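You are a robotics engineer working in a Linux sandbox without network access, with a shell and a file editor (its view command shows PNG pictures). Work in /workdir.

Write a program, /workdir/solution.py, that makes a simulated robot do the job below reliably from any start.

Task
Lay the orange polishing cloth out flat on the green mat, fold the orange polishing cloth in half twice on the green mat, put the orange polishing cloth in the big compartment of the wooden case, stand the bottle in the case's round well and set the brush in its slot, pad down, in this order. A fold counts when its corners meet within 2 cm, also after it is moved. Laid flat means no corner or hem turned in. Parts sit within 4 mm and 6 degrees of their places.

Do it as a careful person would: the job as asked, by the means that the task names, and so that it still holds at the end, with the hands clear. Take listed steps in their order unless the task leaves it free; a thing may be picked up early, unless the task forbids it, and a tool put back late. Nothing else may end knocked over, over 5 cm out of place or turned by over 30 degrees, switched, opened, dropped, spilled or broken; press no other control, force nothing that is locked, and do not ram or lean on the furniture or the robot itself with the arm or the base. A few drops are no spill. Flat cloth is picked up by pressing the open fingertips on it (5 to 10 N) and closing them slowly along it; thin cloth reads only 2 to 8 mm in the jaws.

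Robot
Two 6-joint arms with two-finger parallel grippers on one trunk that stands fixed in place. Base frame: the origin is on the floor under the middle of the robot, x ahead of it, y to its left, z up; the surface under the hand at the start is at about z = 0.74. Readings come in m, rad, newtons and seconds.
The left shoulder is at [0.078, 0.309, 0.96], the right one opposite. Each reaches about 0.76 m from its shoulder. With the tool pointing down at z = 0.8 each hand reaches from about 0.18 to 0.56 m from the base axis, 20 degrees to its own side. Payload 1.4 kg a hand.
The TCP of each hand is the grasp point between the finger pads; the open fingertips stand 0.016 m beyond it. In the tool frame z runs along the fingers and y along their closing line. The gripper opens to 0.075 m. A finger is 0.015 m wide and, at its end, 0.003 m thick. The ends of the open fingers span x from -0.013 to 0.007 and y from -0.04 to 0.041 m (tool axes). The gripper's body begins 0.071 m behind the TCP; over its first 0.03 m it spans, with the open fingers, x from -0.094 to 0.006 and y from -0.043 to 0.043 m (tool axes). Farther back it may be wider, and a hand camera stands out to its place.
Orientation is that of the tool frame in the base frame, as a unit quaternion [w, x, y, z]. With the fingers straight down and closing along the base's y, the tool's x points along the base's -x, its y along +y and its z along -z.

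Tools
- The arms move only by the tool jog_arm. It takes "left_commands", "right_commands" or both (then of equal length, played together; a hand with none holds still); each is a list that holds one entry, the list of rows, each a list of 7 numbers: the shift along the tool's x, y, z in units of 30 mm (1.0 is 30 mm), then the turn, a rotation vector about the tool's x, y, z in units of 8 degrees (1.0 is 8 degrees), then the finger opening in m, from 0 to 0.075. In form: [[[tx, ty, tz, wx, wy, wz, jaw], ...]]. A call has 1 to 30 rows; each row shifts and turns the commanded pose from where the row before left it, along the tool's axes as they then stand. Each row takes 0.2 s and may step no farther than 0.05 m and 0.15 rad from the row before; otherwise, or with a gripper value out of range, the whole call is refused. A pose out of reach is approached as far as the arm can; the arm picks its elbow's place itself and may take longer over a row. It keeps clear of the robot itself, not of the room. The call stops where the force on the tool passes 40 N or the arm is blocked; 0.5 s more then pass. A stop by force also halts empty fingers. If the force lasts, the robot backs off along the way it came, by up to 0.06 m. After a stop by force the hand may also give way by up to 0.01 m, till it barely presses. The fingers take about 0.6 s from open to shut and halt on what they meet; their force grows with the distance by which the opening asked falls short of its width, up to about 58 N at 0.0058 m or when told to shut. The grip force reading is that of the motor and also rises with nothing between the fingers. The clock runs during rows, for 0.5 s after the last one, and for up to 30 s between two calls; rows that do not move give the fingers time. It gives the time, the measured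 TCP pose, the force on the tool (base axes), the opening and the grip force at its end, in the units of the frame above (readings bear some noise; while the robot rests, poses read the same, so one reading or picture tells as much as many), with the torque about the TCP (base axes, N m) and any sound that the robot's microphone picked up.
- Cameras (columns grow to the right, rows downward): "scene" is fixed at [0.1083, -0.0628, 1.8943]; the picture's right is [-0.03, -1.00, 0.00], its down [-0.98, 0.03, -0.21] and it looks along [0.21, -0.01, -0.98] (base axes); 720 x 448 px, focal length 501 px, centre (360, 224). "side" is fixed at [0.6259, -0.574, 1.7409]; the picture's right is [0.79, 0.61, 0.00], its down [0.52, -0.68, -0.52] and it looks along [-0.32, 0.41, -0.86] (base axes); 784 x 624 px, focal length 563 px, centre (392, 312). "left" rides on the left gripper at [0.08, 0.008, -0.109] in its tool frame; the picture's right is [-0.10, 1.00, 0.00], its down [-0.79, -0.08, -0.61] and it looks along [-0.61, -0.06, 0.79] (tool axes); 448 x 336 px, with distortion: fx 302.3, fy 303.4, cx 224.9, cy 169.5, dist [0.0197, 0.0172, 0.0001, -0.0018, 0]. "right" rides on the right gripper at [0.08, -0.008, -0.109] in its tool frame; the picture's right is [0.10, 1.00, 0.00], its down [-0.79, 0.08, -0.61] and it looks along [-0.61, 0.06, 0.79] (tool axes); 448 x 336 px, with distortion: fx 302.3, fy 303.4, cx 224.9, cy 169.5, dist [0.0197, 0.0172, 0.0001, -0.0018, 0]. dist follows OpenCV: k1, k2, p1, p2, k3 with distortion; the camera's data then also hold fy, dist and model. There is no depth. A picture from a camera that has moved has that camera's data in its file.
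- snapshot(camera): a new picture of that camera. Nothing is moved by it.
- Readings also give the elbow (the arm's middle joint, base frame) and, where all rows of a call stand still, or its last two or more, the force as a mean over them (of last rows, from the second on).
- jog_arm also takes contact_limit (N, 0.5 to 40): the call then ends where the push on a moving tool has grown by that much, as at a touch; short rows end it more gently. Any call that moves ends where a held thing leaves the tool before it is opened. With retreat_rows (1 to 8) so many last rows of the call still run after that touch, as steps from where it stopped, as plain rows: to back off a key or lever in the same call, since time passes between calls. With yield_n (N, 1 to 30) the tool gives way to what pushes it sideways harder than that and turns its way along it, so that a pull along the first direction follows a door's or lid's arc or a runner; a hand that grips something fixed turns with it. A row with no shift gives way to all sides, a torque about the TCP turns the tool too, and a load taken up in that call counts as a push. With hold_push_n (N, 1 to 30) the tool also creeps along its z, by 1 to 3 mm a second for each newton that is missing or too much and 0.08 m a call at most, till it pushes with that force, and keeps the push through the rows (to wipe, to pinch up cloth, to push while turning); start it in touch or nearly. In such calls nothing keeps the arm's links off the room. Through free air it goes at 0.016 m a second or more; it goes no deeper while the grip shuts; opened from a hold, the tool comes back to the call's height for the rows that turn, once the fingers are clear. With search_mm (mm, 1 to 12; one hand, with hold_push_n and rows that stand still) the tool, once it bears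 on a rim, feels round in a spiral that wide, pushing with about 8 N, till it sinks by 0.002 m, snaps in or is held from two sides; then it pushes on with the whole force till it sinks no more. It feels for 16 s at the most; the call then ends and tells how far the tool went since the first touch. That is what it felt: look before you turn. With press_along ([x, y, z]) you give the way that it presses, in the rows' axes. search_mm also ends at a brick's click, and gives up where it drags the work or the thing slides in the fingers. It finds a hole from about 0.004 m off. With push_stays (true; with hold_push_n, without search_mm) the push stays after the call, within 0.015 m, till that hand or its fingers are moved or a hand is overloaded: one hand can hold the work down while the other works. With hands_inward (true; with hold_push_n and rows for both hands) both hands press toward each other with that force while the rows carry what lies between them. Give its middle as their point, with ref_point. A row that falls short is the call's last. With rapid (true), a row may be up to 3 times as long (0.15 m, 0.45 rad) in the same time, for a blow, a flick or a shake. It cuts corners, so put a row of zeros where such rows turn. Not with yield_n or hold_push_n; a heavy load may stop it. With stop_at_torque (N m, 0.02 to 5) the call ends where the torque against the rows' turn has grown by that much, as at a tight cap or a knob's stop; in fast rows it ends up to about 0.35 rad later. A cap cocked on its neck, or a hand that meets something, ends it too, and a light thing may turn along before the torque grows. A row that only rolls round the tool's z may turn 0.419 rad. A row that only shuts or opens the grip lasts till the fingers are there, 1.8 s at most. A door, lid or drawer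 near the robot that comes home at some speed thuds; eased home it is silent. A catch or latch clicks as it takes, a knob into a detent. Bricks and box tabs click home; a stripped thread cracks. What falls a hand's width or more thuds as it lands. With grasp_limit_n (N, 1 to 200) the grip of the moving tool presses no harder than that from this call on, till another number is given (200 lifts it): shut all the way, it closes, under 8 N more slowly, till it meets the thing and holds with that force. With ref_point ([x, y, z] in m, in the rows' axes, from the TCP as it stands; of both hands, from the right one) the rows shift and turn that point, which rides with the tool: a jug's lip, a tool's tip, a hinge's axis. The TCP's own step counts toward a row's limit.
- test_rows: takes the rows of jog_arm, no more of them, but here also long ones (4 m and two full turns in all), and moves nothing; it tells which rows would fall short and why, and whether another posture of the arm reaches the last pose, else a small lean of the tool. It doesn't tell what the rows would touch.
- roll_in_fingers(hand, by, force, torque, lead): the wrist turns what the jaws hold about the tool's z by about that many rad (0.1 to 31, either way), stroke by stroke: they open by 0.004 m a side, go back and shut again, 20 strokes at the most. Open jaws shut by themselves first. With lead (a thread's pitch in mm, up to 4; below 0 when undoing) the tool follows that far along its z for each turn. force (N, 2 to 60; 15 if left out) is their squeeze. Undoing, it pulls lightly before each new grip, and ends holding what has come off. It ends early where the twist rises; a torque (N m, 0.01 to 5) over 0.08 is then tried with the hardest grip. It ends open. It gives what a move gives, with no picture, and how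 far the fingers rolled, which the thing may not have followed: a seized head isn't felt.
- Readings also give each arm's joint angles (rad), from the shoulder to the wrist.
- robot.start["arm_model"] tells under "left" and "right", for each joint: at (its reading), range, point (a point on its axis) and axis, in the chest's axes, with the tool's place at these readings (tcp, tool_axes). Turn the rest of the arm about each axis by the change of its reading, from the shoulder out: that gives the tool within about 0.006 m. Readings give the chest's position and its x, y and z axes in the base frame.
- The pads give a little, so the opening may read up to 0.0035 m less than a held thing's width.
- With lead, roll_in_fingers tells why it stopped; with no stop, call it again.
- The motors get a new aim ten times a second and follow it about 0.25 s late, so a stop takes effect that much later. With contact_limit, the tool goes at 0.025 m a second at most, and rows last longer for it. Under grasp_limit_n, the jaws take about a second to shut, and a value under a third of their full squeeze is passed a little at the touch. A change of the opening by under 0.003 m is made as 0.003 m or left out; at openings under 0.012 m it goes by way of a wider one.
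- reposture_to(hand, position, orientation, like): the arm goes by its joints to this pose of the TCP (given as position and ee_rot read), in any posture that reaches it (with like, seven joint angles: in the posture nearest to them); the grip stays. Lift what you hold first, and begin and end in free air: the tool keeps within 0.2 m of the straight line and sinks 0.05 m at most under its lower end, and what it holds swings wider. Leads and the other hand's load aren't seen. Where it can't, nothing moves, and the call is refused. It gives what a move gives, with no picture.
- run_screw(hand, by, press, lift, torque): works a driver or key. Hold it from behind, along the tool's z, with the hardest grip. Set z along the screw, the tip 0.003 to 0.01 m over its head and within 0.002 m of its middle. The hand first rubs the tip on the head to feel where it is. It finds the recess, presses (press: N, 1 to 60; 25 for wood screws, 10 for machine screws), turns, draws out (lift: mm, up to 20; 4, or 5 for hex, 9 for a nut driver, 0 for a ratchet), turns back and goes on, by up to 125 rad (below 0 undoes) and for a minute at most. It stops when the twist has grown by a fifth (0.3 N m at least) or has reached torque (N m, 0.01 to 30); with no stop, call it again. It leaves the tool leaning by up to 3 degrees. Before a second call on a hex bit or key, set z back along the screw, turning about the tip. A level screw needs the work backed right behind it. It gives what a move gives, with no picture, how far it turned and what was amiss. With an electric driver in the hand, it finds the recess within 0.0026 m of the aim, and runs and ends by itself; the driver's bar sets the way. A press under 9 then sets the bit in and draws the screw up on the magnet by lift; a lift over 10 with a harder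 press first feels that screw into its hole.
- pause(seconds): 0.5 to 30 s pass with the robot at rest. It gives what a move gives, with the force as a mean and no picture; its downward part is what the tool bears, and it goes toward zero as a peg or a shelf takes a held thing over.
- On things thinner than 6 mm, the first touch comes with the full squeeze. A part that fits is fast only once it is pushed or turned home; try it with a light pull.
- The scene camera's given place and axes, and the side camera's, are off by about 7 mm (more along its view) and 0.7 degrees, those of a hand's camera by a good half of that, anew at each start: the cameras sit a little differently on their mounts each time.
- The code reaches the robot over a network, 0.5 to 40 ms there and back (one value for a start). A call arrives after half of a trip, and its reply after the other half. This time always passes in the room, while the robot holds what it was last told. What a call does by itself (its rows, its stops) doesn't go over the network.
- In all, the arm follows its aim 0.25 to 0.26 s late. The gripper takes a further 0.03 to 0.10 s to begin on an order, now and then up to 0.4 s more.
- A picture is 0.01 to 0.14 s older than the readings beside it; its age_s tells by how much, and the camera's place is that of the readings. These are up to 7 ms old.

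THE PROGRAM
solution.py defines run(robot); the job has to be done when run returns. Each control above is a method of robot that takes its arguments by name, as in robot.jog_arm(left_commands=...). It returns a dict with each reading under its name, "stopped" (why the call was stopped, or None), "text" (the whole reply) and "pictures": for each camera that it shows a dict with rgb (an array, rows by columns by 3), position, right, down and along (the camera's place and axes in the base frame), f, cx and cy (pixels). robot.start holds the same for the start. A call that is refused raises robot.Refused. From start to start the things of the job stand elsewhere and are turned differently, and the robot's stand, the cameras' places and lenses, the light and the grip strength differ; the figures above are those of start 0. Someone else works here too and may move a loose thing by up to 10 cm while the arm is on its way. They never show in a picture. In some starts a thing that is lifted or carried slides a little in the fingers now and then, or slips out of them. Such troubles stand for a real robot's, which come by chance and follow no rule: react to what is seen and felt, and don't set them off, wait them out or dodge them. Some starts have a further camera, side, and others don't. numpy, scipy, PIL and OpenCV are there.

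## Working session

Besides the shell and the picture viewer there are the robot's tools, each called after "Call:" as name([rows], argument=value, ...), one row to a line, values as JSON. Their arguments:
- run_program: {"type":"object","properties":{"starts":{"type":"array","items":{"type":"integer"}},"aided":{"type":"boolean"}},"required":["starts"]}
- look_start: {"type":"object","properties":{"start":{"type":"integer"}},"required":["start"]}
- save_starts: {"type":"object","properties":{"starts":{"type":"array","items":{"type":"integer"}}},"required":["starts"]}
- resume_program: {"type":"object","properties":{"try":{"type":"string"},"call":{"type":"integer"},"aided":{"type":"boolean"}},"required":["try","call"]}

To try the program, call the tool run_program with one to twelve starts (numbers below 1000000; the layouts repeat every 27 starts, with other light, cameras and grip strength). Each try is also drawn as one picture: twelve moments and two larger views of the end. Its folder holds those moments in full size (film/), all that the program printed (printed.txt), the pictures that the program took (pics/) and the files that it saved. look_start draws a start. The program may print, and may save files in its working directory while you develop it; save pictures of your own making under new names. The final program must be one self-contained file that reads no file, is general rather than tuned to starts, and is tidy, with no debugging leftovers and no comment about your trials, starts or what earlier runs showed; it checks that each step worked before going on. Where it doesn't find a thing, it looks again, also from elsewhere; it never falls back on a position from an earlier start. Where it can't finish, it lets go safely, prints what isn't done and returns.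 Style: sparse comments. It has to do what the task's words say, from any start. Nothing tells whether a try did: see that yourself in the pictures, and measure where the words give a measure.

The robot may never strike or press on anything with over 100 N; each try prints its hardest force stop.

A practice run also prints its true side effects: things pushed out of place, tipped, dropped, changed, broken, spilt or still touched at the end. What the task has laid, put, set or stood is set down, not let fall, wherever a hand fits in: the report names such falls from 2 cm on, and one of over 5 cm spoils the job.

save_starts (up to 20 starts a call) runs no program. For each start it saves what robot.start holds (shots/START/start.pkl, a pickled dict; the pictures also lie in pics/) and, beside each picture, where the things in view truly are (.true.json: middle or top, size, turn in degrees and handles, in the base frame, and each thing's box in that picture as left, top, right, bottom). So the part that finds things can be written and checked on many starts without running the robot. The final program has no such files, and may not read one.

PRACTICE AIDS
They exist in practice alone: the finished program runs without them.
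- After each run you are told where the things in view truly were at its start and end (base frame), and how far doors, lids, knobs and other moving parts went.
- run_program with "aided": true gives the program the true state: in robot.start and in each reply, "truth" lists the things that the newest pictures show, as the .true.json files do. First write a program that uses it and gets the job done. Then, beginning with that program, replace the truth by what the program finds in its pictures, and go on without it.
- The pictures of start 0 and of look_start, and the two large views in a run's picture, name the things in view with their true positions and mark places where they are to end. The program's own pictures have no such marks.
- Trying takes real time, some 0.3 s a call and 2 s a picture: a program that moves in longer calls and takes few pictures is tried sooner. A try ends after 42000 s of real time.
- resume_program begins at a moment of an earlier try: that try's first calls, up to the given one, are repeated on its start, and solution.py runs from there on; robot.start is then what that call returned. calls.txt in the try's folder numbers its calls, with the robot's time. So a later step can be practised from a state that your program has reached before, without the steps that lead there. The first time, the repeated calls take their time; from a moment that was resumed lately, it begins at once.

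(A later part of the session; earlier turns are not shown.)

```bash
cd /workdir && cat src/a_core.py
```

```text
"""Spread, fold and pack the polishing cloth, then stow the bottle and the brush."""
import re
from contextlib import suppress
from itertools import chain, product

import cv2
import numpy as np
from scipy import ndimage as ndi
from scipy.optimize import least_squares
from scipy.spatial import ConvexHull
from scipy.spatial.transform import Rotation

TABLE = 0.74
MAT_HALF = np.array([0.15, 0.18])
OPEN = 0.075
TIP = 0.016
UP = np.array([0.0, 0.0, 1.0])
DOWN = np.diag([-1.0, 1.0, -1.0])


class Failed(Exception):
    pass


class Setback(Failed):
    """A step went wrong in a way that another try may mend."""


def must(done, what="a move was cut short"):
    if not done:
        raise Setback(what)


# ---------------------------------------------------------------- geometry

def rot(v):
    return cv2.Rodrigues(np.array(v, float))[0]


def rotvec(R):
    return Rotation.from_matrix(R).as_rotvec()


def norm(v):
    return float(np.linalg.norm(v))


def unit(v):
    v = np.asarray(v, float)
    return v / (np.linalg.norm(v, axis=-1, keepdims=True) + 1e-12)


def heading(v):
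    return float(np.arctan2(v[1], v[0]))


def way(angle):
    return np.array([np.cos(angle), np.sin(angle)])


def wrap(angle, period=2 * np.pi):
    return (angle + period / 2) % period - period / 2


def at(xy, height=0.0):
    return np.array([xy[0], xy[1], TABLE + height])


def tool(yaw, tilt=0.0, lean=0.0):
    """Fingers down, closing across `yaw`; tilt swings them towards `yaw`, lean to its left."""
    return rot([0, 0, yaw]) @ rot([lean, 0, 0]) @ rot([0, -tilt, 0]) @ DOWN


def blend(a, b, t):
    return a[0] + (b[0] - a[0]) * t, a[1] @ rot(rotvec(a[1].T @ b[1]) * t)


class View:
    """A picture with the pose of its camera."""

    def __init__(self, pic):
        self.rgb = np.asarray(pic["rgb"])
        self.pos = np.array(pic["position"], float)
        axes = np.array([pic["right"], pic["down"], pic["along"]], float).T
        self.R = Rotation.from_matrix(axes).as_matrix()
        self.K = np.array([[pic["f"], 0, pic["cx"] - 0.5],
                           [0, pic.get("fy", pic["f"]), pic["cy"] - 0.5], [0, 0, 1]], float)
        self.dist = np.array(pic.get("dist", np.zeros(5)), float)
        self.hidden = np.zeros(self.rgb.shape[:2], np.uint8)

    def hide(self, points):
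        hull = cv2.convexHull(np.round(self.project(points)).astype(np.int32))
        cv2.fillConvexPoly(self.hidden, hull, 1)
        cv2.polylines(self.hidden, [hull], True, 1, 4)

    def tones(self, pixels):
        tones = chroma(self.rgb, 0.6 * pixels) * np.float32([2, 1.5, 1])
        return np.where(self.hidden[..., None], np.nan, tones)

    def rays(self, uv):
        uv = np.asarray(uv, float).reshape(-1, 1, 2)
        flat = cv2.undistortPoints(uv, self.K, self.dist).reshape(-1, 2)
        return unit(np.c_[flat, np.ones(len(flat))])

    def hit(self, uv, height=0.0):
        d = self.rays(uv) @ self.R.T
        return self.pos + d * ((TABLE + height - self.pos[2]) / np.minimum(d[:, 2], -1e-3))[:, None]

    def project(self, points):
        c = (np.asarray(points, float) - self.pos) @ self.R
        z = np.maximum(c[..., 2], 1e-3)
        x, y = np.clip(c[..., 0] / z, -3, 3), np.clip(c[..., 1] / z, -3, 3)
        k1, k2, p1, p2, k3 = self.dist
        r2 = np.minimum(x * x + y * y, 1.5)
        gain = 1 + r2 * (k1 + r2 * (k2 + r2 * k3))
        u = x * gain + 2 * p1 * x * y + p2 * (r2 + 2 * x * x)
        v = y * gain + p1 * (r2 + 2 * y * y) + 2 * p2 * x * y
        uv = np.stack([u * self.K[0, 0] + self.K[0, 2], v * self.K[1, 1] + self.K[1, 2]], -1)
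        uv[c[..., 2] < 1e-3] = -1e4
        return uv

    def sample(self, image, points, fill=0.0):
        """Values of `image` where these 3-D points (a 2-D array of them) appear."""
        uv = self.project(points).astype(np.float32)
        return cv2.remap(image.astype(np.float32), uv[..., 0], uv[..., 1], cv2.INTER_LINEAR,
                         borderValue=(fill,) * 4)


class Grid:
    """A square raster on the table: rows run along x, columns along y."""

    def __init__(self, centre, half, step):
        self.step = step
        self.origin = np.array(centre[:2], float) - half
        n = int(round(2 * half / step)) + 1
        self.xy = self.origin + np.stack(np.mgrid[:n, :n], -1) * step

    def points(self, height=0.0):
        return np.dstack([self.xy, np.full(self.xy.shape[:2], TABLE + height)])

    def cell(self, xy):
        return (np.asarray(xy, float)[..., :2] - self.origin) / self.step

    def value(self, image, xy):
        c = self.cell(xy)
        flat = ndi.map_coordinates(image.astype(np.float32), c.reshape(-1, 2).T, order=1)
        return flat.reshape(c.shape[:-1])


# ---------------------------------------------------------------- arms

REST = np.array([0, 0, np.pi / 2, np.pi / 2, np.pi / 2, 0])
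LOW = np.array([-2.58, -1.53, 0.50, -1.535, 0.035, -2.059])
HIGH = np.array([2.58, 2.05, 3.05, 1.535, 3.106, 2.059])
WRIST = np.array([-0.044, 0, -0.1663])
FINGERTIPS = np.array([[0.0056, -0.0396, TIP], [0.0056, 0.0396, TIP]])
FINGER = [np.array([(x, y, z) for z, low, high, thick in part for x in (low, high) for y in (0, thick)]) for part in (
    ((TIP, -0.013, 0.007, 0.004), (-0.005, -0.02, 0.008, 0.008)),
    ((-0.005, -0.02, 0.008, 0.008), (-0.07, -0.04, 0.02, 0.03)))]
SAG = np.radians([0, 0.033, 0.06, 0.22, 0.2, 0])
STIFFNESS = np.array([80, 80, 80, 10, 10, 10])
PLAY = np.radians([0, 0, 0, 0.08, 0.14, 0])
# base shift and tilt, six joint zeros, camera shift and turn, the base's own share of shift and yaw
PRIOR = np.array([0.02, 0.012, 0.003, 0.004, 0.014, 0.012, 0.008, 0.01, 0.05, 0.025, 0.06,
                  0.006, 0.004, 0.007, 0.007, 0.005, 0.005, 0.006, 0.006, 0.012])


class Arm:
    """Kinematics of one arm, as read from the motors and as calibrated against the mat."""

    def __init__(self, side, start):
        self.side = side
        self.sign = s = 1 if side == "left" else -1
        self.base = np.array([0.06, 0.3 * s])
        self.pivots = np.array([[0.06, 0, 0.9191], [0.08, 0, 0.96], [0.08, 0, 1.224], [0.325, 0, 1.284],
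                                [0.3645, 0, 1.21], [0.325, 0, 1.1747]]) + [0, 0.3 * s, 0]
        self.axes = np.array([[0, 0, -s], [0, 1, 0], [0, 1, 0], [0, 1, 0], [s, 0, 0], [0, 0, s]], float)
        self.rest_tcp = np.array([0.281, 0.3 * s, 1.0437])
        self.lens = np.array([0.0802, 0.0078, -0.1102] if s > 0 else [0.0792, -0.0067, -0.1089])
        self.lens_axes = rot(np.radians([-28.45, -31.36, 91.71] if s > 0 else [-30.55, -27.72, 81.04]))
        self.error = np.zeros(len(PRIOR))
        self.jaw = OPEN
        self.holding = 0.0
        self.body = 0.0
        self.astray = False
        self.read(start)
        self.command = self.reading

    def read(self, reply):
        w, x, y, z = reply[self.side + "_ee_rot"]
        self.reading = (np.array(reply[self.side + "_position"], float),
                        Rotation.from_quat([x, y, z, w]).as_matrix())
        self.q = np.array(reply[self.side + "_joint angles"], float)[[0, 1, 3, 4, 5, 6]]
        self.width = reply[self.side + "_grip_width"]
        self.grip = reply[self.side + "_grasp_force"]
        self.force = np.array(reply.get(self.side + "_mean force", reply[self.side + "_wrist_force"]), float)

    def chain(self, q, R=np.eye(3), t=np.zeros(3)):
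        pivots, axes = np.zeros((6, 3)), np.zeros((6, 3))
        for i, (o, a) in enumerate(zip(self.pivots, self.axes)):
            pivots[i], axes[i] = R @ o + t, R @ a
            turn = rot(a * (q[i] - REST[i]))
            R, t = R @ turn, t + R @ (o - turn @ o)
        return (R @ self.rest_tcp + t, R @ DOWN), pivots, axes

    def joints(self, pose):
        """Joint angles for a pose, and how far each stays inside its range."""
        p, R = pose
        w = p + R @ WRIST - [*self.base, 0.96]
        yaw = np.arctan2(w[1], w[0])
        M = rot([0, 0, -yaw]) @ R @ DOWN
        pitch, swing = np.arctan2(M[0, 2], M[2, 2]), np.arcsin(np.clip(-M[1, 2], -1, 1))
        roll = np.arctan2(M[1, 0], M[1, 1])
        r, z = np.hypot(w[0], w[1]) - 0.02 + 0.074 * np.sin(pitch), w[2] + 0.074 * np.cos(pitch)
        upper, fore = 0.264, np.hypot(0.245, 0.06)
        c = (r * r + z * z - upper ** 2 - fore ** 2) / (2 * upper * fore)
        bend = np.arccos(np.clip(c, -1, 1))
        shoulder = np.arctan2(r, z) - np.arctan2(fore * np.sin(bend), upper + fore * np.cos(bend))
        elbow = bend - np.arctan2(0.245, 0.06)
        s = self.sign
        q = np.array([-s * yaw, shoulder, elbow, pitch - shoulder - elbow, s * swing, s * roll]) + REST
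        slack = q - LOW
        slack[2] = 1.07 * (0.966 - c)
        return q, np.minimum(slack, HIGH - q)

    def true_chain(self, q):
        (p, R), o, a = self.chain(q)
        wrist = p + R @ WRIST
        masses = np.array([1.2, 1.0, 0.45, 0.4, 0.35, 0.75])
        centres = np.array([(o[1] + o[2]) / 2, (o[2] + o[3]) / 2, o[3], (o[3] + wrist) / 2, wrist,
                            p + R @ [-0.035, 0, -0.09]])
        load = np.zeros(6)
        for i, first in ((1, 0), (2, 1), (3, 3), (4, 4)):
            arm = masses[first:] @ (centres[first:] - o[i])
            load[i] = 9.81 * (a[i, 1] * arm[0] - a[i, 0] * arm[1])
        e = self.error
        # Of the base's error, less shows as the elbow straightens; the mat's share of it stays.
        own, tilt = np.array([e[6:9] @ [-0.084, 0.18, 0.24] + e[17], e[18], e[2]]), np.array([e[3], e[4], 0])
        lever, slip = np.cross(a[2], o[3] - o[2]), own + np.cross(tilt, o[3] - o[0])
        shown = (1 + (slip @ (o[3] - o[1]) / (0.155 * abs(lever @ (o[3] - o[1])) + 1e-5)) ** 20) ** -0.05
        R = rot(shown * tilt - (1 - shown) * e[19] * UP)
        q = q + e[5:11] + SAG * load + PLAY * np.tanh(load / 0.1)
        return self.chain(q, R, e[:3] - (1 - shown) * own + o[0] - R @ o[0])

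    def true(self, pose):
        """Where the tool really is when the motors read `pose`."""
        q = self.joints(pose)[0]
        (p0, R0), (p1, R1) = self.chain(q)[0], self.true_chain(q)[0]
        return p1 + pose[0] - p0, R1 @ rot(rotvec(R0.T @ pose[1]))

    def nominal(self, pose):
        guess = pose
        for _ in range(6):
            p, R = self.true(guess)
            guess = guess[0] + pose[0] - p, rot(rotvec(pose[1] @ R.T @ guess[1]))
            if norm(pose[0] - p) < 0.0005:
                break
        return guess

    def margin(self, pose):
        rough = self.joints(pose)[1].min()
        return self.joints(self.nominal(pose))[1].min() if -0.2 < rough < 0.35 else rough

    @property
    def pose(self):
        return self.true(self.reading)

    @property
    def aim(self):
        return self.true(self.command)

    def pressing(self, pose, newtons, point=(0, 0, TIP)):
        """The command under which this point of the tool at `pose` bears straight down with this force."""
        q = self.joints(self.nominal(pose))[0]
        (p, R), o, a = self.chain(q)
        return self.chain(q - newtons * np.cross(a, p + R @ point - o)[:, 2] / STIFFNESS)[0]

    def bearing(self, xy):
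        return heading(np.asarray(xy)[:2] - self.base)

    def camera(self, pose):
        e = self.error
        return pose[0] + pose[1] @ (self.lens + e[11:14]), pose[1] @ self.lens_axes @ rot(e[14:17])

    def place(self, view):
        """Gives a hand picture the true pose of its camera."""
        if not hasattr(view, "reading"):
            R = view.R @ self.lens_axes.T
            view.reading = (view.pos - R @ self.lens, R)
        view.tool = self.true(view.reading)
        view.pos, view.R = self.camera(view.tool)
        return view

    def slopes(self, view):
        """The twist of the camera for a change of each part of the error."""
        q, error, twists = self.joints(view.reading)[0], self.error, []
        p0, R0 = self.camera(self.true_chain(q)[0])
        for self.error in error + 1e-4 * np.eye(len(error)):
            p, R = self.camera(self.true_chain(q)[0])
            twists.append([*(p - p0), *(R @ R0.T)[[2, 0, 1], [1, 2, 0]]])
        self.error = error
        return np.array(twists).T / 1e-4

    def calibrate(self, views, mat):
        edges = [(v, v.rays(uv)) for v in views for uv in [mat_edge(v)] if len(uv) > 10]
        tips = find_fingertips(views)
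        if len(edges) < 4:
            return False
        loose = np.linalg.inv(np.diag(np.repeat([0.0004, 0.0012], 3) ** 2))
        for k in range(18):
            H, g = np.diag(1 / PRIOR ** 2), -self.error / PRIOR ** 2
            misses = []
            for view, rays in edges:
                self.place(view)
                r, J = mat.misfit(view.pos, view.R, rays)
                misses.append(np.abs(r))
                T = self.slopes(view)
                Jw = J / (1.44 * (1 + (r / max(1.0, 40 * 0.75 ** k)) ** 2))[:, None]
                keep = T.T @ loose @ np.linalg.inv(loose + J.T @ Jw)
                H += keep @ J.T @ Jw @ T
                g -= keep @ Jw.T @ r
            for tip, ray in zip(FINGERTIPS, tips):
                axes = self.lens_axes @ rot(self.error[14:17])
                c = axes.T @ (tip - self.lens - self.error[11:14])
                P = np.array([[1, 0, -c[0] / c[2]], [0, 1, -c[1] / c[2]]]) / c[2] / 0.0018
                J = np.zeros((2, len(PRIOR)))
                J[:, 11:14], J[:, 14:17] = -P @ axes.T, P @ np.cross(np.eye(3), c)
                r = (c[:2] / c[2] - ray[:2] / ray[2]) / 0.0018
                w = 1 / (1 + (norm(r) / max(4.0, 100 * 0.5 ** k)) ** 2)
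                H += w * J.T @ J
                g -= w * J.T @ r
            self.error = self.error + np.linalg.solve(H, g) * min(1, 4 * 0.82 ** k)
        for view in views:
            self.place(view)
        self.fit = np.median(np.concatenate(misses))
        return self.fit < 0.8


def find_fingertips(views):
    light = np.median([v.rgb.astype(np.float32).sum(2) for v in views], 0)
    found = []
    for left in (90, 250):
        patch = light[85:190, left:left + 110]
        dark = cv2.resize(patch, None, fx=4, fy=4) < np.percentile(patch, [3, 60]).mean()
        v, u = np.nonzero(largest(dark))
        top = v < v.min() + 6
        found.append([(u[top].mean() + 0.5) / 4 - 0.5 + left, v.min() / 4 + 84.5])
    return views[0].rays(found)


def largest(mask):
    labels, count = ndi.label(mask)
    return labels == np.argmax(np.bincount(labels[mask])) if count else mask


# ---------------------------------------------------------------- the mat

def greenness(rgb, blur=0.8):
    im = cv2.GaussianBlur(rgb.astype(np.float32), (0, 0), blur)
    light = im.sum(2) + 10
    green = (im[..., 1] - im[..., 0]) / light
    return green, light, (green > 0.03) & (im[..., 1] > im[..., 2]) & (light > 120)


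def chroma(rgb, blur=0.7):
    """Redness, yellowness and brightness, all as logarithms."""
    log = np.log(cv2.GaussianBlur(rgb.astype(np.float32), (0, 0), blur) + 4)
    return np.dstack([log[..., 0] - log[..., 1], log[..., 1] - log[..., 2], log[..., 0]])


def mat_edge(view):
    """Sub-pixel points where the mat meets the bare table."""
    green, light, mask = greenness(view.rgb)
    mask = cv2.morphologyEx(mask.astype(np.uint8), cv2.MORPH_OPEN, np.ones((3, 3), np.uint8))
    steps = np.arange(-5, 5.01, 0.5)
    found = [np.zeros((0, 2))]
    for c in cv2.findContours(mask, cv2.RETR_EXTERNAL, cv2.CHAIN_APPROX_NONE)[0]:
        if cv2.contourArea(c) < 300:
            continue
        c = c[:, 0].astype(float)
        t = unit(np.roll(c, -4, 0) - np.roll(c, 4, 0))
        out = np.c_[-t[:, 1], t[:, 0]]
        P = c[:, None] + out[:, None] * steps[:, None]
        G, L = (ndi.map_coordinates(a, [P[..., 1], P[..., 0]], order=1) for a in (green, light))
        good = (G[:, 0] > 0.05) & (G[:, -1] < -0.04) & (G[:, -1] > -0.19) & (L.min(1) > 0.65 * L[:, 0])
        D = G * L
        f = (D - D[:, -1:]) / (D[:, :1] - D[:, -1:] + 1e-6)
        i, n = np.maximum(np.argmax(f < 0.5, 1), 1), np.arange(len(c))
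        k = steps[i - 1] + 0.5 * (f[n, i - 1] - 0.5) / (f[n, i - 1] - f[n, i] + 1e-6)
        found.append((c + out * k[:, None])[good][::3])
    return np.vstack(found)


class Mat:
    """The mat is the common reference of all cameras and both arms."""

    def __init__(self, centre, yaw):
        self.centre, self.yaw = np.array(centre, float), yaw
        self.R = rot([0, 0, yaw])

    def point(self, x, y):
        return self.centre + self.R[:2, :2] @ [x, y]

    def local(self, xy):
        return (np.asarray(xy)[..., :2] - self.centre) @ self.R[:2, :2]

    def misfit(self, pos, R, rays):
        """Miss of each ray from the nearest edge, in pixels, and its slope by a twist of the camera."""
        d = rays @ R.T
        P = pos + d * ((TABLE - pos[2]) / np.minimum(d[:, 2], -1e-3))[:, None]
        local = self.local(P)
        over = np.abs(local) - MAT_HALF
        axis, n = np.argmax(over, 1), np.arange(len(P))
        out, along = self.R.T[axis] * np.sign(local[n, axis])[:, None], self.R.T[1 - axis]
        m = np.cross(P - out * over[n, axis][:, None] - pos, along)
        far = np.linalg.norm(m, axis=1, keepdims=True)
        scale = 302 * np.sign((m * out).sum(1))[:, None]
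        return (m * d * scale / far).sum(1), np.c_[np.cross(d, along), np.cross(d, m)] * scale / far

    def table_colour(self, views):
        grid = Grid(self.centre, 0.3, 0.004)
        over = (np.abs(self.local(grid.xy)) - MAT_HALF).max(-1)
        ring = (over > 0.015) & (over < 0.08) & (self.local(grid.xy)[..., 0] > -0.1)
        seen = np.vstack([v.sample(chroma(v.rgb), grid.points(), np.nan)[ring] for v in views])
        seen = seen[np.isfinite(seen[:, 0])]
        return np.median(seen[(seen[:, 0] > 0.08) & (seen[:, 0] < 0.42) & (seen[:, 2] > 4.3)], 0)

    def table_edge(self, views):
        """The x of the table's near edge: where the colour of the bare strip before the mat ends."""
        xs = -MAT_HALF[0] - np.arange(0.012, 0.12, 0.001)
        points = np.array([[at(self.point(x, y)) for y in np.arange(-0.25, 0.2, 0.005)] for x in xs])
        found = []
        for view in views:
            tones = view.sample(chroma(view.rgb), points)
            bare = np.abs(tones[0] - self.table_colour([view])).sum(-1) < 0.5
            found += list(xs[np.argmax(np.abs(tones - tones[0]).sum(-1) > 0.45, 0)][bare])
        return float(np.median(found))

    def align(self, view):
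        """Corrects the pose of a fixed camera."""
        rays = view.rays(mat_edge(view))
        if len(rays) < 30:
            return
        pos, R, x = view.pos, view.R, np.zeros(6)
        sigma = np.repeat([0.012, 0.012], 3)
        for k in range(10):
            r, J = self.misfit(pos + x[:3], rot(x[3:]) @ R, rays)
            Jw = J / (0.3 * (1 + (r / max(0.4, 10 * 0.5 ** k)) ** 2))[:, None]
            x -= np.linalg.solve(J.T @ Jw + np.diag(1 / sigma ** 2), Jw.T @ r + x / sigma ** 2)
        view.pos, view.R = pos + x[:3], rot(x[3:]) @ R


def find_mat(views):
    fits = []
    for view in views:
        grid = Grid([0.5, 0.0], 0.6, 0.004)
        seen = largest(ndi.binary_opening(view.sample(greenness(view.rgb)[2], grid.points()) > 0.5))
        if seen.sum() * grid.step ** 2 < 0.5 * 4 * MAT_HALF.prod():
            continue
        centre, size, angle = cv2.minAreaRect(grid.xy[seen].astype(np.float32))
        if np.abs(np.sort(size) - 2 * MAT_HALF).max() < 0.025:
            yaw = np.radians(angle) + (np.pi / 2 if size[0] > size[1] else 0)
            fits.append([*centre, wrap(yaw, np.pi)])
    if fits:
        x, y, yaw = np.mean(fits, 0)
        return Mat([x, y], yaw)
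    return None


# ---------------------------------------------------------------- motion

class Rig:
    """Both arms and all cameras, in the frame that the mat defines."""

    def __init__(self, robot):
        self.robot = robot
        self.left, self.right = self.arms = [Arm(side, robot.start) for side in ("left", "right")]
        self.fixed = {name: None for name in ("scene", "side") if name in robot.start["pictures"]}
        self.mat = self.edge = self.case = None
        self.wood = {}
        self.obstacles = []
        self.curl = 0.003

    def other(self, arm):
        return self.left if arm is self.right else self.right

    def read(self, reply):
        for arm in self.arms:
            arm.read(reply)
        for arm in self.arms:
            if arm.holding and arm.width < arm.holding:
                arm.holding = 0.0
                raise Setback("the %s hand lost its hold" % arm.side)

    def jog(self, steps, **options):
        """Plays the first steps in one call; returns how many are behind it, and why it ended early if it did."""
        rows, done, after = {arm: [] for arm in steps[0]}, 0, []
        while done < len(steps) and len(after) < 30:
            parts = 1
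            for arm, ((p, R), _) in steps[done].items():
                p0, R0 = arm.command
                parts = max(parts, np.ceil(max(norm(p - p0) / 0.048, norm(rotvec(R0.T @ R)) / 0.145)))
            for arm, (pose, arm.jaw) in steps[done].items():
                (p0, R0), (p, R) = arm.command, blend(arm.command, pose, 1 / parts)
                row = np.r_[R0.T @ (p - p0) / 0.03, np.degrees(rotvec(R0.T @ R)) / 8]
                rows[arm].append([*np.where(np.abs(row) < 1e-6, 0, row).tolist(), float(arm.jaw)])
                arm.command = p, R
            done += parts == 1
            after.append((done, {arm: arm.command for arm in rows}))
        reply = self.robot.jog_arm(**{arm.side + "_commands": [rows[arm]] for arm in rows}, **options)
        halt = reply["stopped"] or "".join(re.findall(r".*out of reach.*", reply["text"]))
        if halt:
            row = re.search(r"row (\d+)", halt)
            done, poses = after[min(int(row.group(1)), len(after)) - 1 if row else -1]
            for arm in rows:
                arm.read(reply)
                arm.command = arm.reading if reply["stopped"] or arm.side + " hand" in halt else poses[arm]
                arm.astray = True
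        self.read(reply)
        return done, halt

    def send(self, plan, **options):
        """Plays lists of (nominal pose, jaw); returns whether all of it was carried out, or very nearly."""
        steps = [{arm: own[min(i, len(own) - 1)] for arm, own in plan.items()}
                 for i in range(max(len(own) for own in plan.values()))]
        halts = 0
        while steps:
            done, halt = self.jog(steps, **options)
            if halt:
                halts += 1
                short = [float(metres) for metres in re.findall(r"short by ([\d.]+) m", halt)]
                if halts > 6 or "left the tool" not in halt and max(short, default=1) > 0.02:
                    return False
                done = done if short else max(done - 1, 0)
            steps = steps[done:]
        return True

    def move(self, goals, speed=0.2, jaw=None, rest=0, **options):
        """Takes each arm through its list of true poses, all in step, on straight lines."""
        goals = {arm: [poses] if isinstance(poses, tuple) else poses for arm, poses in goals.items()}
        plan = {arm: [] for arm in goals}
        last = {arm: arm.aim for arm in goals}
        for i in range(max(len(poses) for poses in goals.values())):
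            ends = {arm: poses[min(i, len(poses) - 1)] for arm, poses in goals.items()}
            count = max(max(norm(ends[a][0] - last[a][0]) / (0.2 * min(speed, 0.21)),
                            norm(rotvec(last[a][1].T @ ends[a][1])) / min(0.125, speed)) for a in goals)
            count = max(1, int(np.ceil(count)))
            for arm in goals:
                width = arm.jaw if jaw is None else jaw
                plan[arm] += [(arm.nominal(blend(last[arm], ends[arm], (k + 1) / count)), width)
                              for k in range(count)]
            last = ends
        for steps in plan.values():
            steps += steps[-1:] * rest
        return self.send(plan, **options)

    def swing(self, goals, jaw=None, rest=1):
        """Like move, but through free air by the joints, so that no pose on the way is out of reach."""
        spans = {arm: (arm.joints(arm.command)[0], arm.joints(arm.nominal(pose))[0]) for arm, pose in goals.items()}
        count = 1
        for arm, (q0, q1) in spans.items():
            poses = [arm.chain(q0 + (q1 - q0) * t)[0] for t in np.linspace(0, 1, 9)]
            for (p0, R0), (p1, R1) in zip(poses, poses[1:]):
                count = max(count, int(np.ceil(8 * max(norm(p1 - p0) / 0.045, norm(rotvec(R0.T @ R1)) / 0.14))))
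        plan = {}
        for arm, (q0, q1) in spans.items():
            q1 = np.clip(q1, LOW + 0.02, HIGH - 0.02)
            plan[arm] = [(arm.chain(q0 + (q1 - q0) * min(k + 1, count) / count)[0], arm.jaw if jaw is None else jaw)
                         for k in range(count + rest)]
        return self.send(plan)

    def grip(self, arms, jaw, rows=1, **options):
        return self.send({arm: [(arm.command, arm.jaw + (jaw - arm.jaw) * (k + 1) / rows) for k in range(rows)]
                          for arm in arms}, **options)

    def look(self, camera):
        name = camera.side if isinstance(camera, Arm) else camera
        view = View(self.robot.snapshot(camera=name)["pictures"][name])
        view.wood = self.wood.get(name)
        if isinstance(camera, Arm):
            camera.place(view)
            view.hidden[262:, 70:] = 1
            for side, part in product((1, -1), FINGER):
                view.hide(view.tool[0] + ((part + [0, camera.width / 2, 0]) * [1, side, 1]) @ view.tool[1].T)
        elif self.fixed[name] is not None:
            view.pos, view.R = self.fixed[name]
        return view

    def overview(self):
        return [self.look(name) for name in self.fixed]

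    def home(self, arm, aside=0.52):
        return np.r_[arm.base + 0.242 * way(aside * arm.sign), 0.98], tool((aside - 0.07) * arm.sign, 0.1)

    def park(self, *arms):
        """A halted call leaves the commanded pose in doubt; at home it is set anew."""
        arms = arms or self.arms
        if self.swing({arm: self.home(arm) for arm in arms}):
            for arm in (arm for arm in arms if arm.astray):
                x, y, z, w = Rotation.from_matrix(arm.command[1]).as_quat()
                with suppress(self.robot.Refused):
                    self.read(self.robot.reposture_to(hand=arm.side, position=arm.command[0].tolist(),
                                                      orientation=[w, x, y, z], like=np.insert(arm.q, 2, 0).tolist()))
                    arm.astray = False

    def survey_poses(self, arm, count):
        """Well spread poses from which the hand camera sees the edges of the mat."""
        options = []
        for yaw, tilt, lean, far in product(np.linspace(-1.2, 1.2, 9), np.linspace(-0.4, 0.5, 6),
                                            (-0.35, 0, 0.35), (0.33, 0.40, 0.47)):
            R = tool(arm.bearing(self.mat.centre) + yaw, tilt, lean)
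            sight = R @ unit([-0.4, 0, 0.9])
            p = at(self.mat.centre) - far * sight - R @ arm.lens
            q, slack = arm.joints((p, R))
            if slack.min() > 0.1 and sight[2] < -0.6 and p[2] > 0.9 and p[0] > 0.24 and p[1] * arm.sign > -0.14:
                options.append((q * [2, 1.5, 1.5, 1, 1.5, 0.7], (p, R)))
        chosen = [min(options, key=lambda o: o[0][5])]
        while len(chosen) < count:
            chosen.append(max(options, key=lambda o: min(norm(o[0] - c[0]) for c in chosen)))
        poses = [pose for _, pose in sorted(chosen, key=lambda o: o[0][5])]
        yaw = -arm.sign * arm.bearing(self.mat.centre)
        first, last = (arm.chain([yaw + 0.35 * s, 0.93, 0.63, 1.44, np.pi / 2 + 0.3 * s, 1.25 * s])[0] for s in (-1, 1))
        return [first, *poses, last]

    def calibrate(self):
        self.park()
        for aside in (0.75, 1.0, None):
            views = self.overview()
            self.mat = find_mat(views)
            if self.mat:
                break
            must(aside, "the mat is not to be seen")
            self.swing({arm: self.home(arm, aside) for arm in self.arms})
        for name, view in zip(self.fixed, views):
            self.mat.align(view)
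            self.fixed[name] = view.pos, view.R
            self.wood[name] = self.mat.table_colour([view])
        self.edge = self.mat.table_edge(views)
        for arm in self.arms:
            views = []
            for count in (8, 13):
                for pose in self.survey_poses(arm, count):
                    self.swing({arm: pose})
                    views.append(self.look(arm))
                if arm.calibrate(views, self.mat):
                    break
            else:
                raise Failed("the %s hand's camera does not agree with the mat" % arm.side)
            self.wood[arm.side] = self.mat.table_colour(views)
            self.park(arm)
```

```bash
cd /workdir && cat tools/dry3.py && cat tools/build.py && cat tools/lg.sh && sed -n 1,60p tools/dry2.py
```

```text
exec(open('/workdir/tools/dry0.py').read())
def halved(*a): return True
FOUR_LAYERS=0.001
def checkpoint(*a): pass
def spreadof(*a): return ''
def Shape(*a,**k): return last[-1]
for m in MATS:
    rig=setup(m); rig.edge=-0.185; rig.fixed={}
    c=corner_goal(rig,-0.002,(0,0))
    try: fold(rig,Sh(c,0,FLAT))
    except Setback: say(rig,'OOR'); fold(rig,Sh(c-[0.022,0],0,FLAT))
    release(rig,rig.arms); say(rig,'rel')
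    c=rig.mat.point(np.clip(0.44-m[0],-0.078,0),np.clip(-m[1],0,END)-0.04)
    pack(rig,Sh(c,0,SQUARE)); say(rig,'pack')
    builtins.print(m,' '.join('%s %.2f/%d%s'%(w.strip()[:5],min(a,b),1000*c,'' if d else '!') for w,a,b,c,d in log),notes)
import sys,pickle,base64,glob
# build.py part part ... [@run:n ...]
res=[];parts=[]
for a in sys.argv[1:]:
    if a[0]=='@':
        d,n=a[1:].split(':');n=int(n)
        res.append((n,pickle.load(open(f'/workdir/runs/{d}/state.pkl','rb'))[n]))
    else: parts+=('a_core b_hands c_see d_spread e_fold f_things g_stow h_run dev'.split() if a=='ALL' else [a])
s=''.join(open(f'/workdir/src/{p}.py').read() for p in parts)
if 'dev' in parts: s+='\nRESUME = '+(repr(base64.b64encode(pickle.dumps(res))) if res else 'None')+'\n'
compile(s,'solution.py','exec')
open('/workdir/solution.py','w').write(s)
import symtable,builtins
top=symtable.symtable(s,'s','exec'); known={x.get_name() for x in top.get_symbols() if x.is_assigned() or x.is_imported() or x.is_namespace()}|set(dir(builtins))
def walk(t):
    for x in t.get_symbols():
        if x.is_global() and x.is_referenced() and x.get_name() not in known: print('UNDEFINED',x.get_name(),'in',t.get_name())
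    for c in t.get_children(): walk(c)
walk(top)
import re,collections
print(*['TWICE '+k for k,v in collections.Counter(re.findall(r'^def (\w+)',s,re.M)).items() if v>1 and k not in('run','spreadof')],end='')
#!/bin/bash
cd /workdir; for d in $(ls -d runs/* | tail -$1); do echo $d; grep -v "unmoved\|   tool\|apart\|${2:-zzzz}" $d/log.txt | cut -c1-170; done
exec(open('/workdir/tools/dry0.py').read())
import time
class S2:
    grid=Grid([0.5,0],0.5,0.01); bare=np.zeros((101,101),bool)
def survey(*a): return S2
for m in MATS:
    out=[]
    for hs in ('right','left'):
        rig=setup(m); rig.edge=-0.185; h=getattr(rig,hs); f=rig.other(h); t0=time.time()
        rig.swing({h:reach(rig,h,rig.mat.point(0,0),0.02,h.bearing(m),0.3)}); cur.clear(); h.body=0.0
        trail(rig,h,0.27); say(rig,'t')
        al=unit([np.interp(m[0],(0.5,0.575),(0.42,0.42 if h.sign>0 else 0.1)),0.9*h.sign])
        ok=''.join('+' if pinch_tool(rig,f,tip(h)[:2]-al*(d-0.035),heading(al)) is not None else '-' for d in (0.2,0.23,0.26,0.29,0.32))
        xy=tip(h)[:2]-al*0.25; R=pinch_tool(rig,f,xy,heading(al)); f.body=wrap(heading(al)-facing(R)); rig.swing({f:tipped(xy,0.015,R)}); cur.clear()
        lay_away(rig,np.pi/2); say(rig,'a'); let_go(rig,[h]); peer(rig,h,rig.mat.point(0,lane(rig))); ph=mm(tip(h)[2]); say(rig,'p')
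        xy=rig.mat.point(-0.04,lane(rig)); R=pinch_tool(rig,h,xy,-h.sign*np.pi/4); h.body=wrap(-facing(R)); rig.swing({h:tipped(xy,0.015,R)}); cur.clear()
        lay_flat(rig); say(rig,'rel')
        builtins.print(m,hs[0],ok,ph,' '.join('%s %.2f/%d%s'%(w.strip()[:2],min(a,b),1000*c,'' if d else '!') for w,a,b,c,d in log),'%.0fs'%(time.time()-t0))
```

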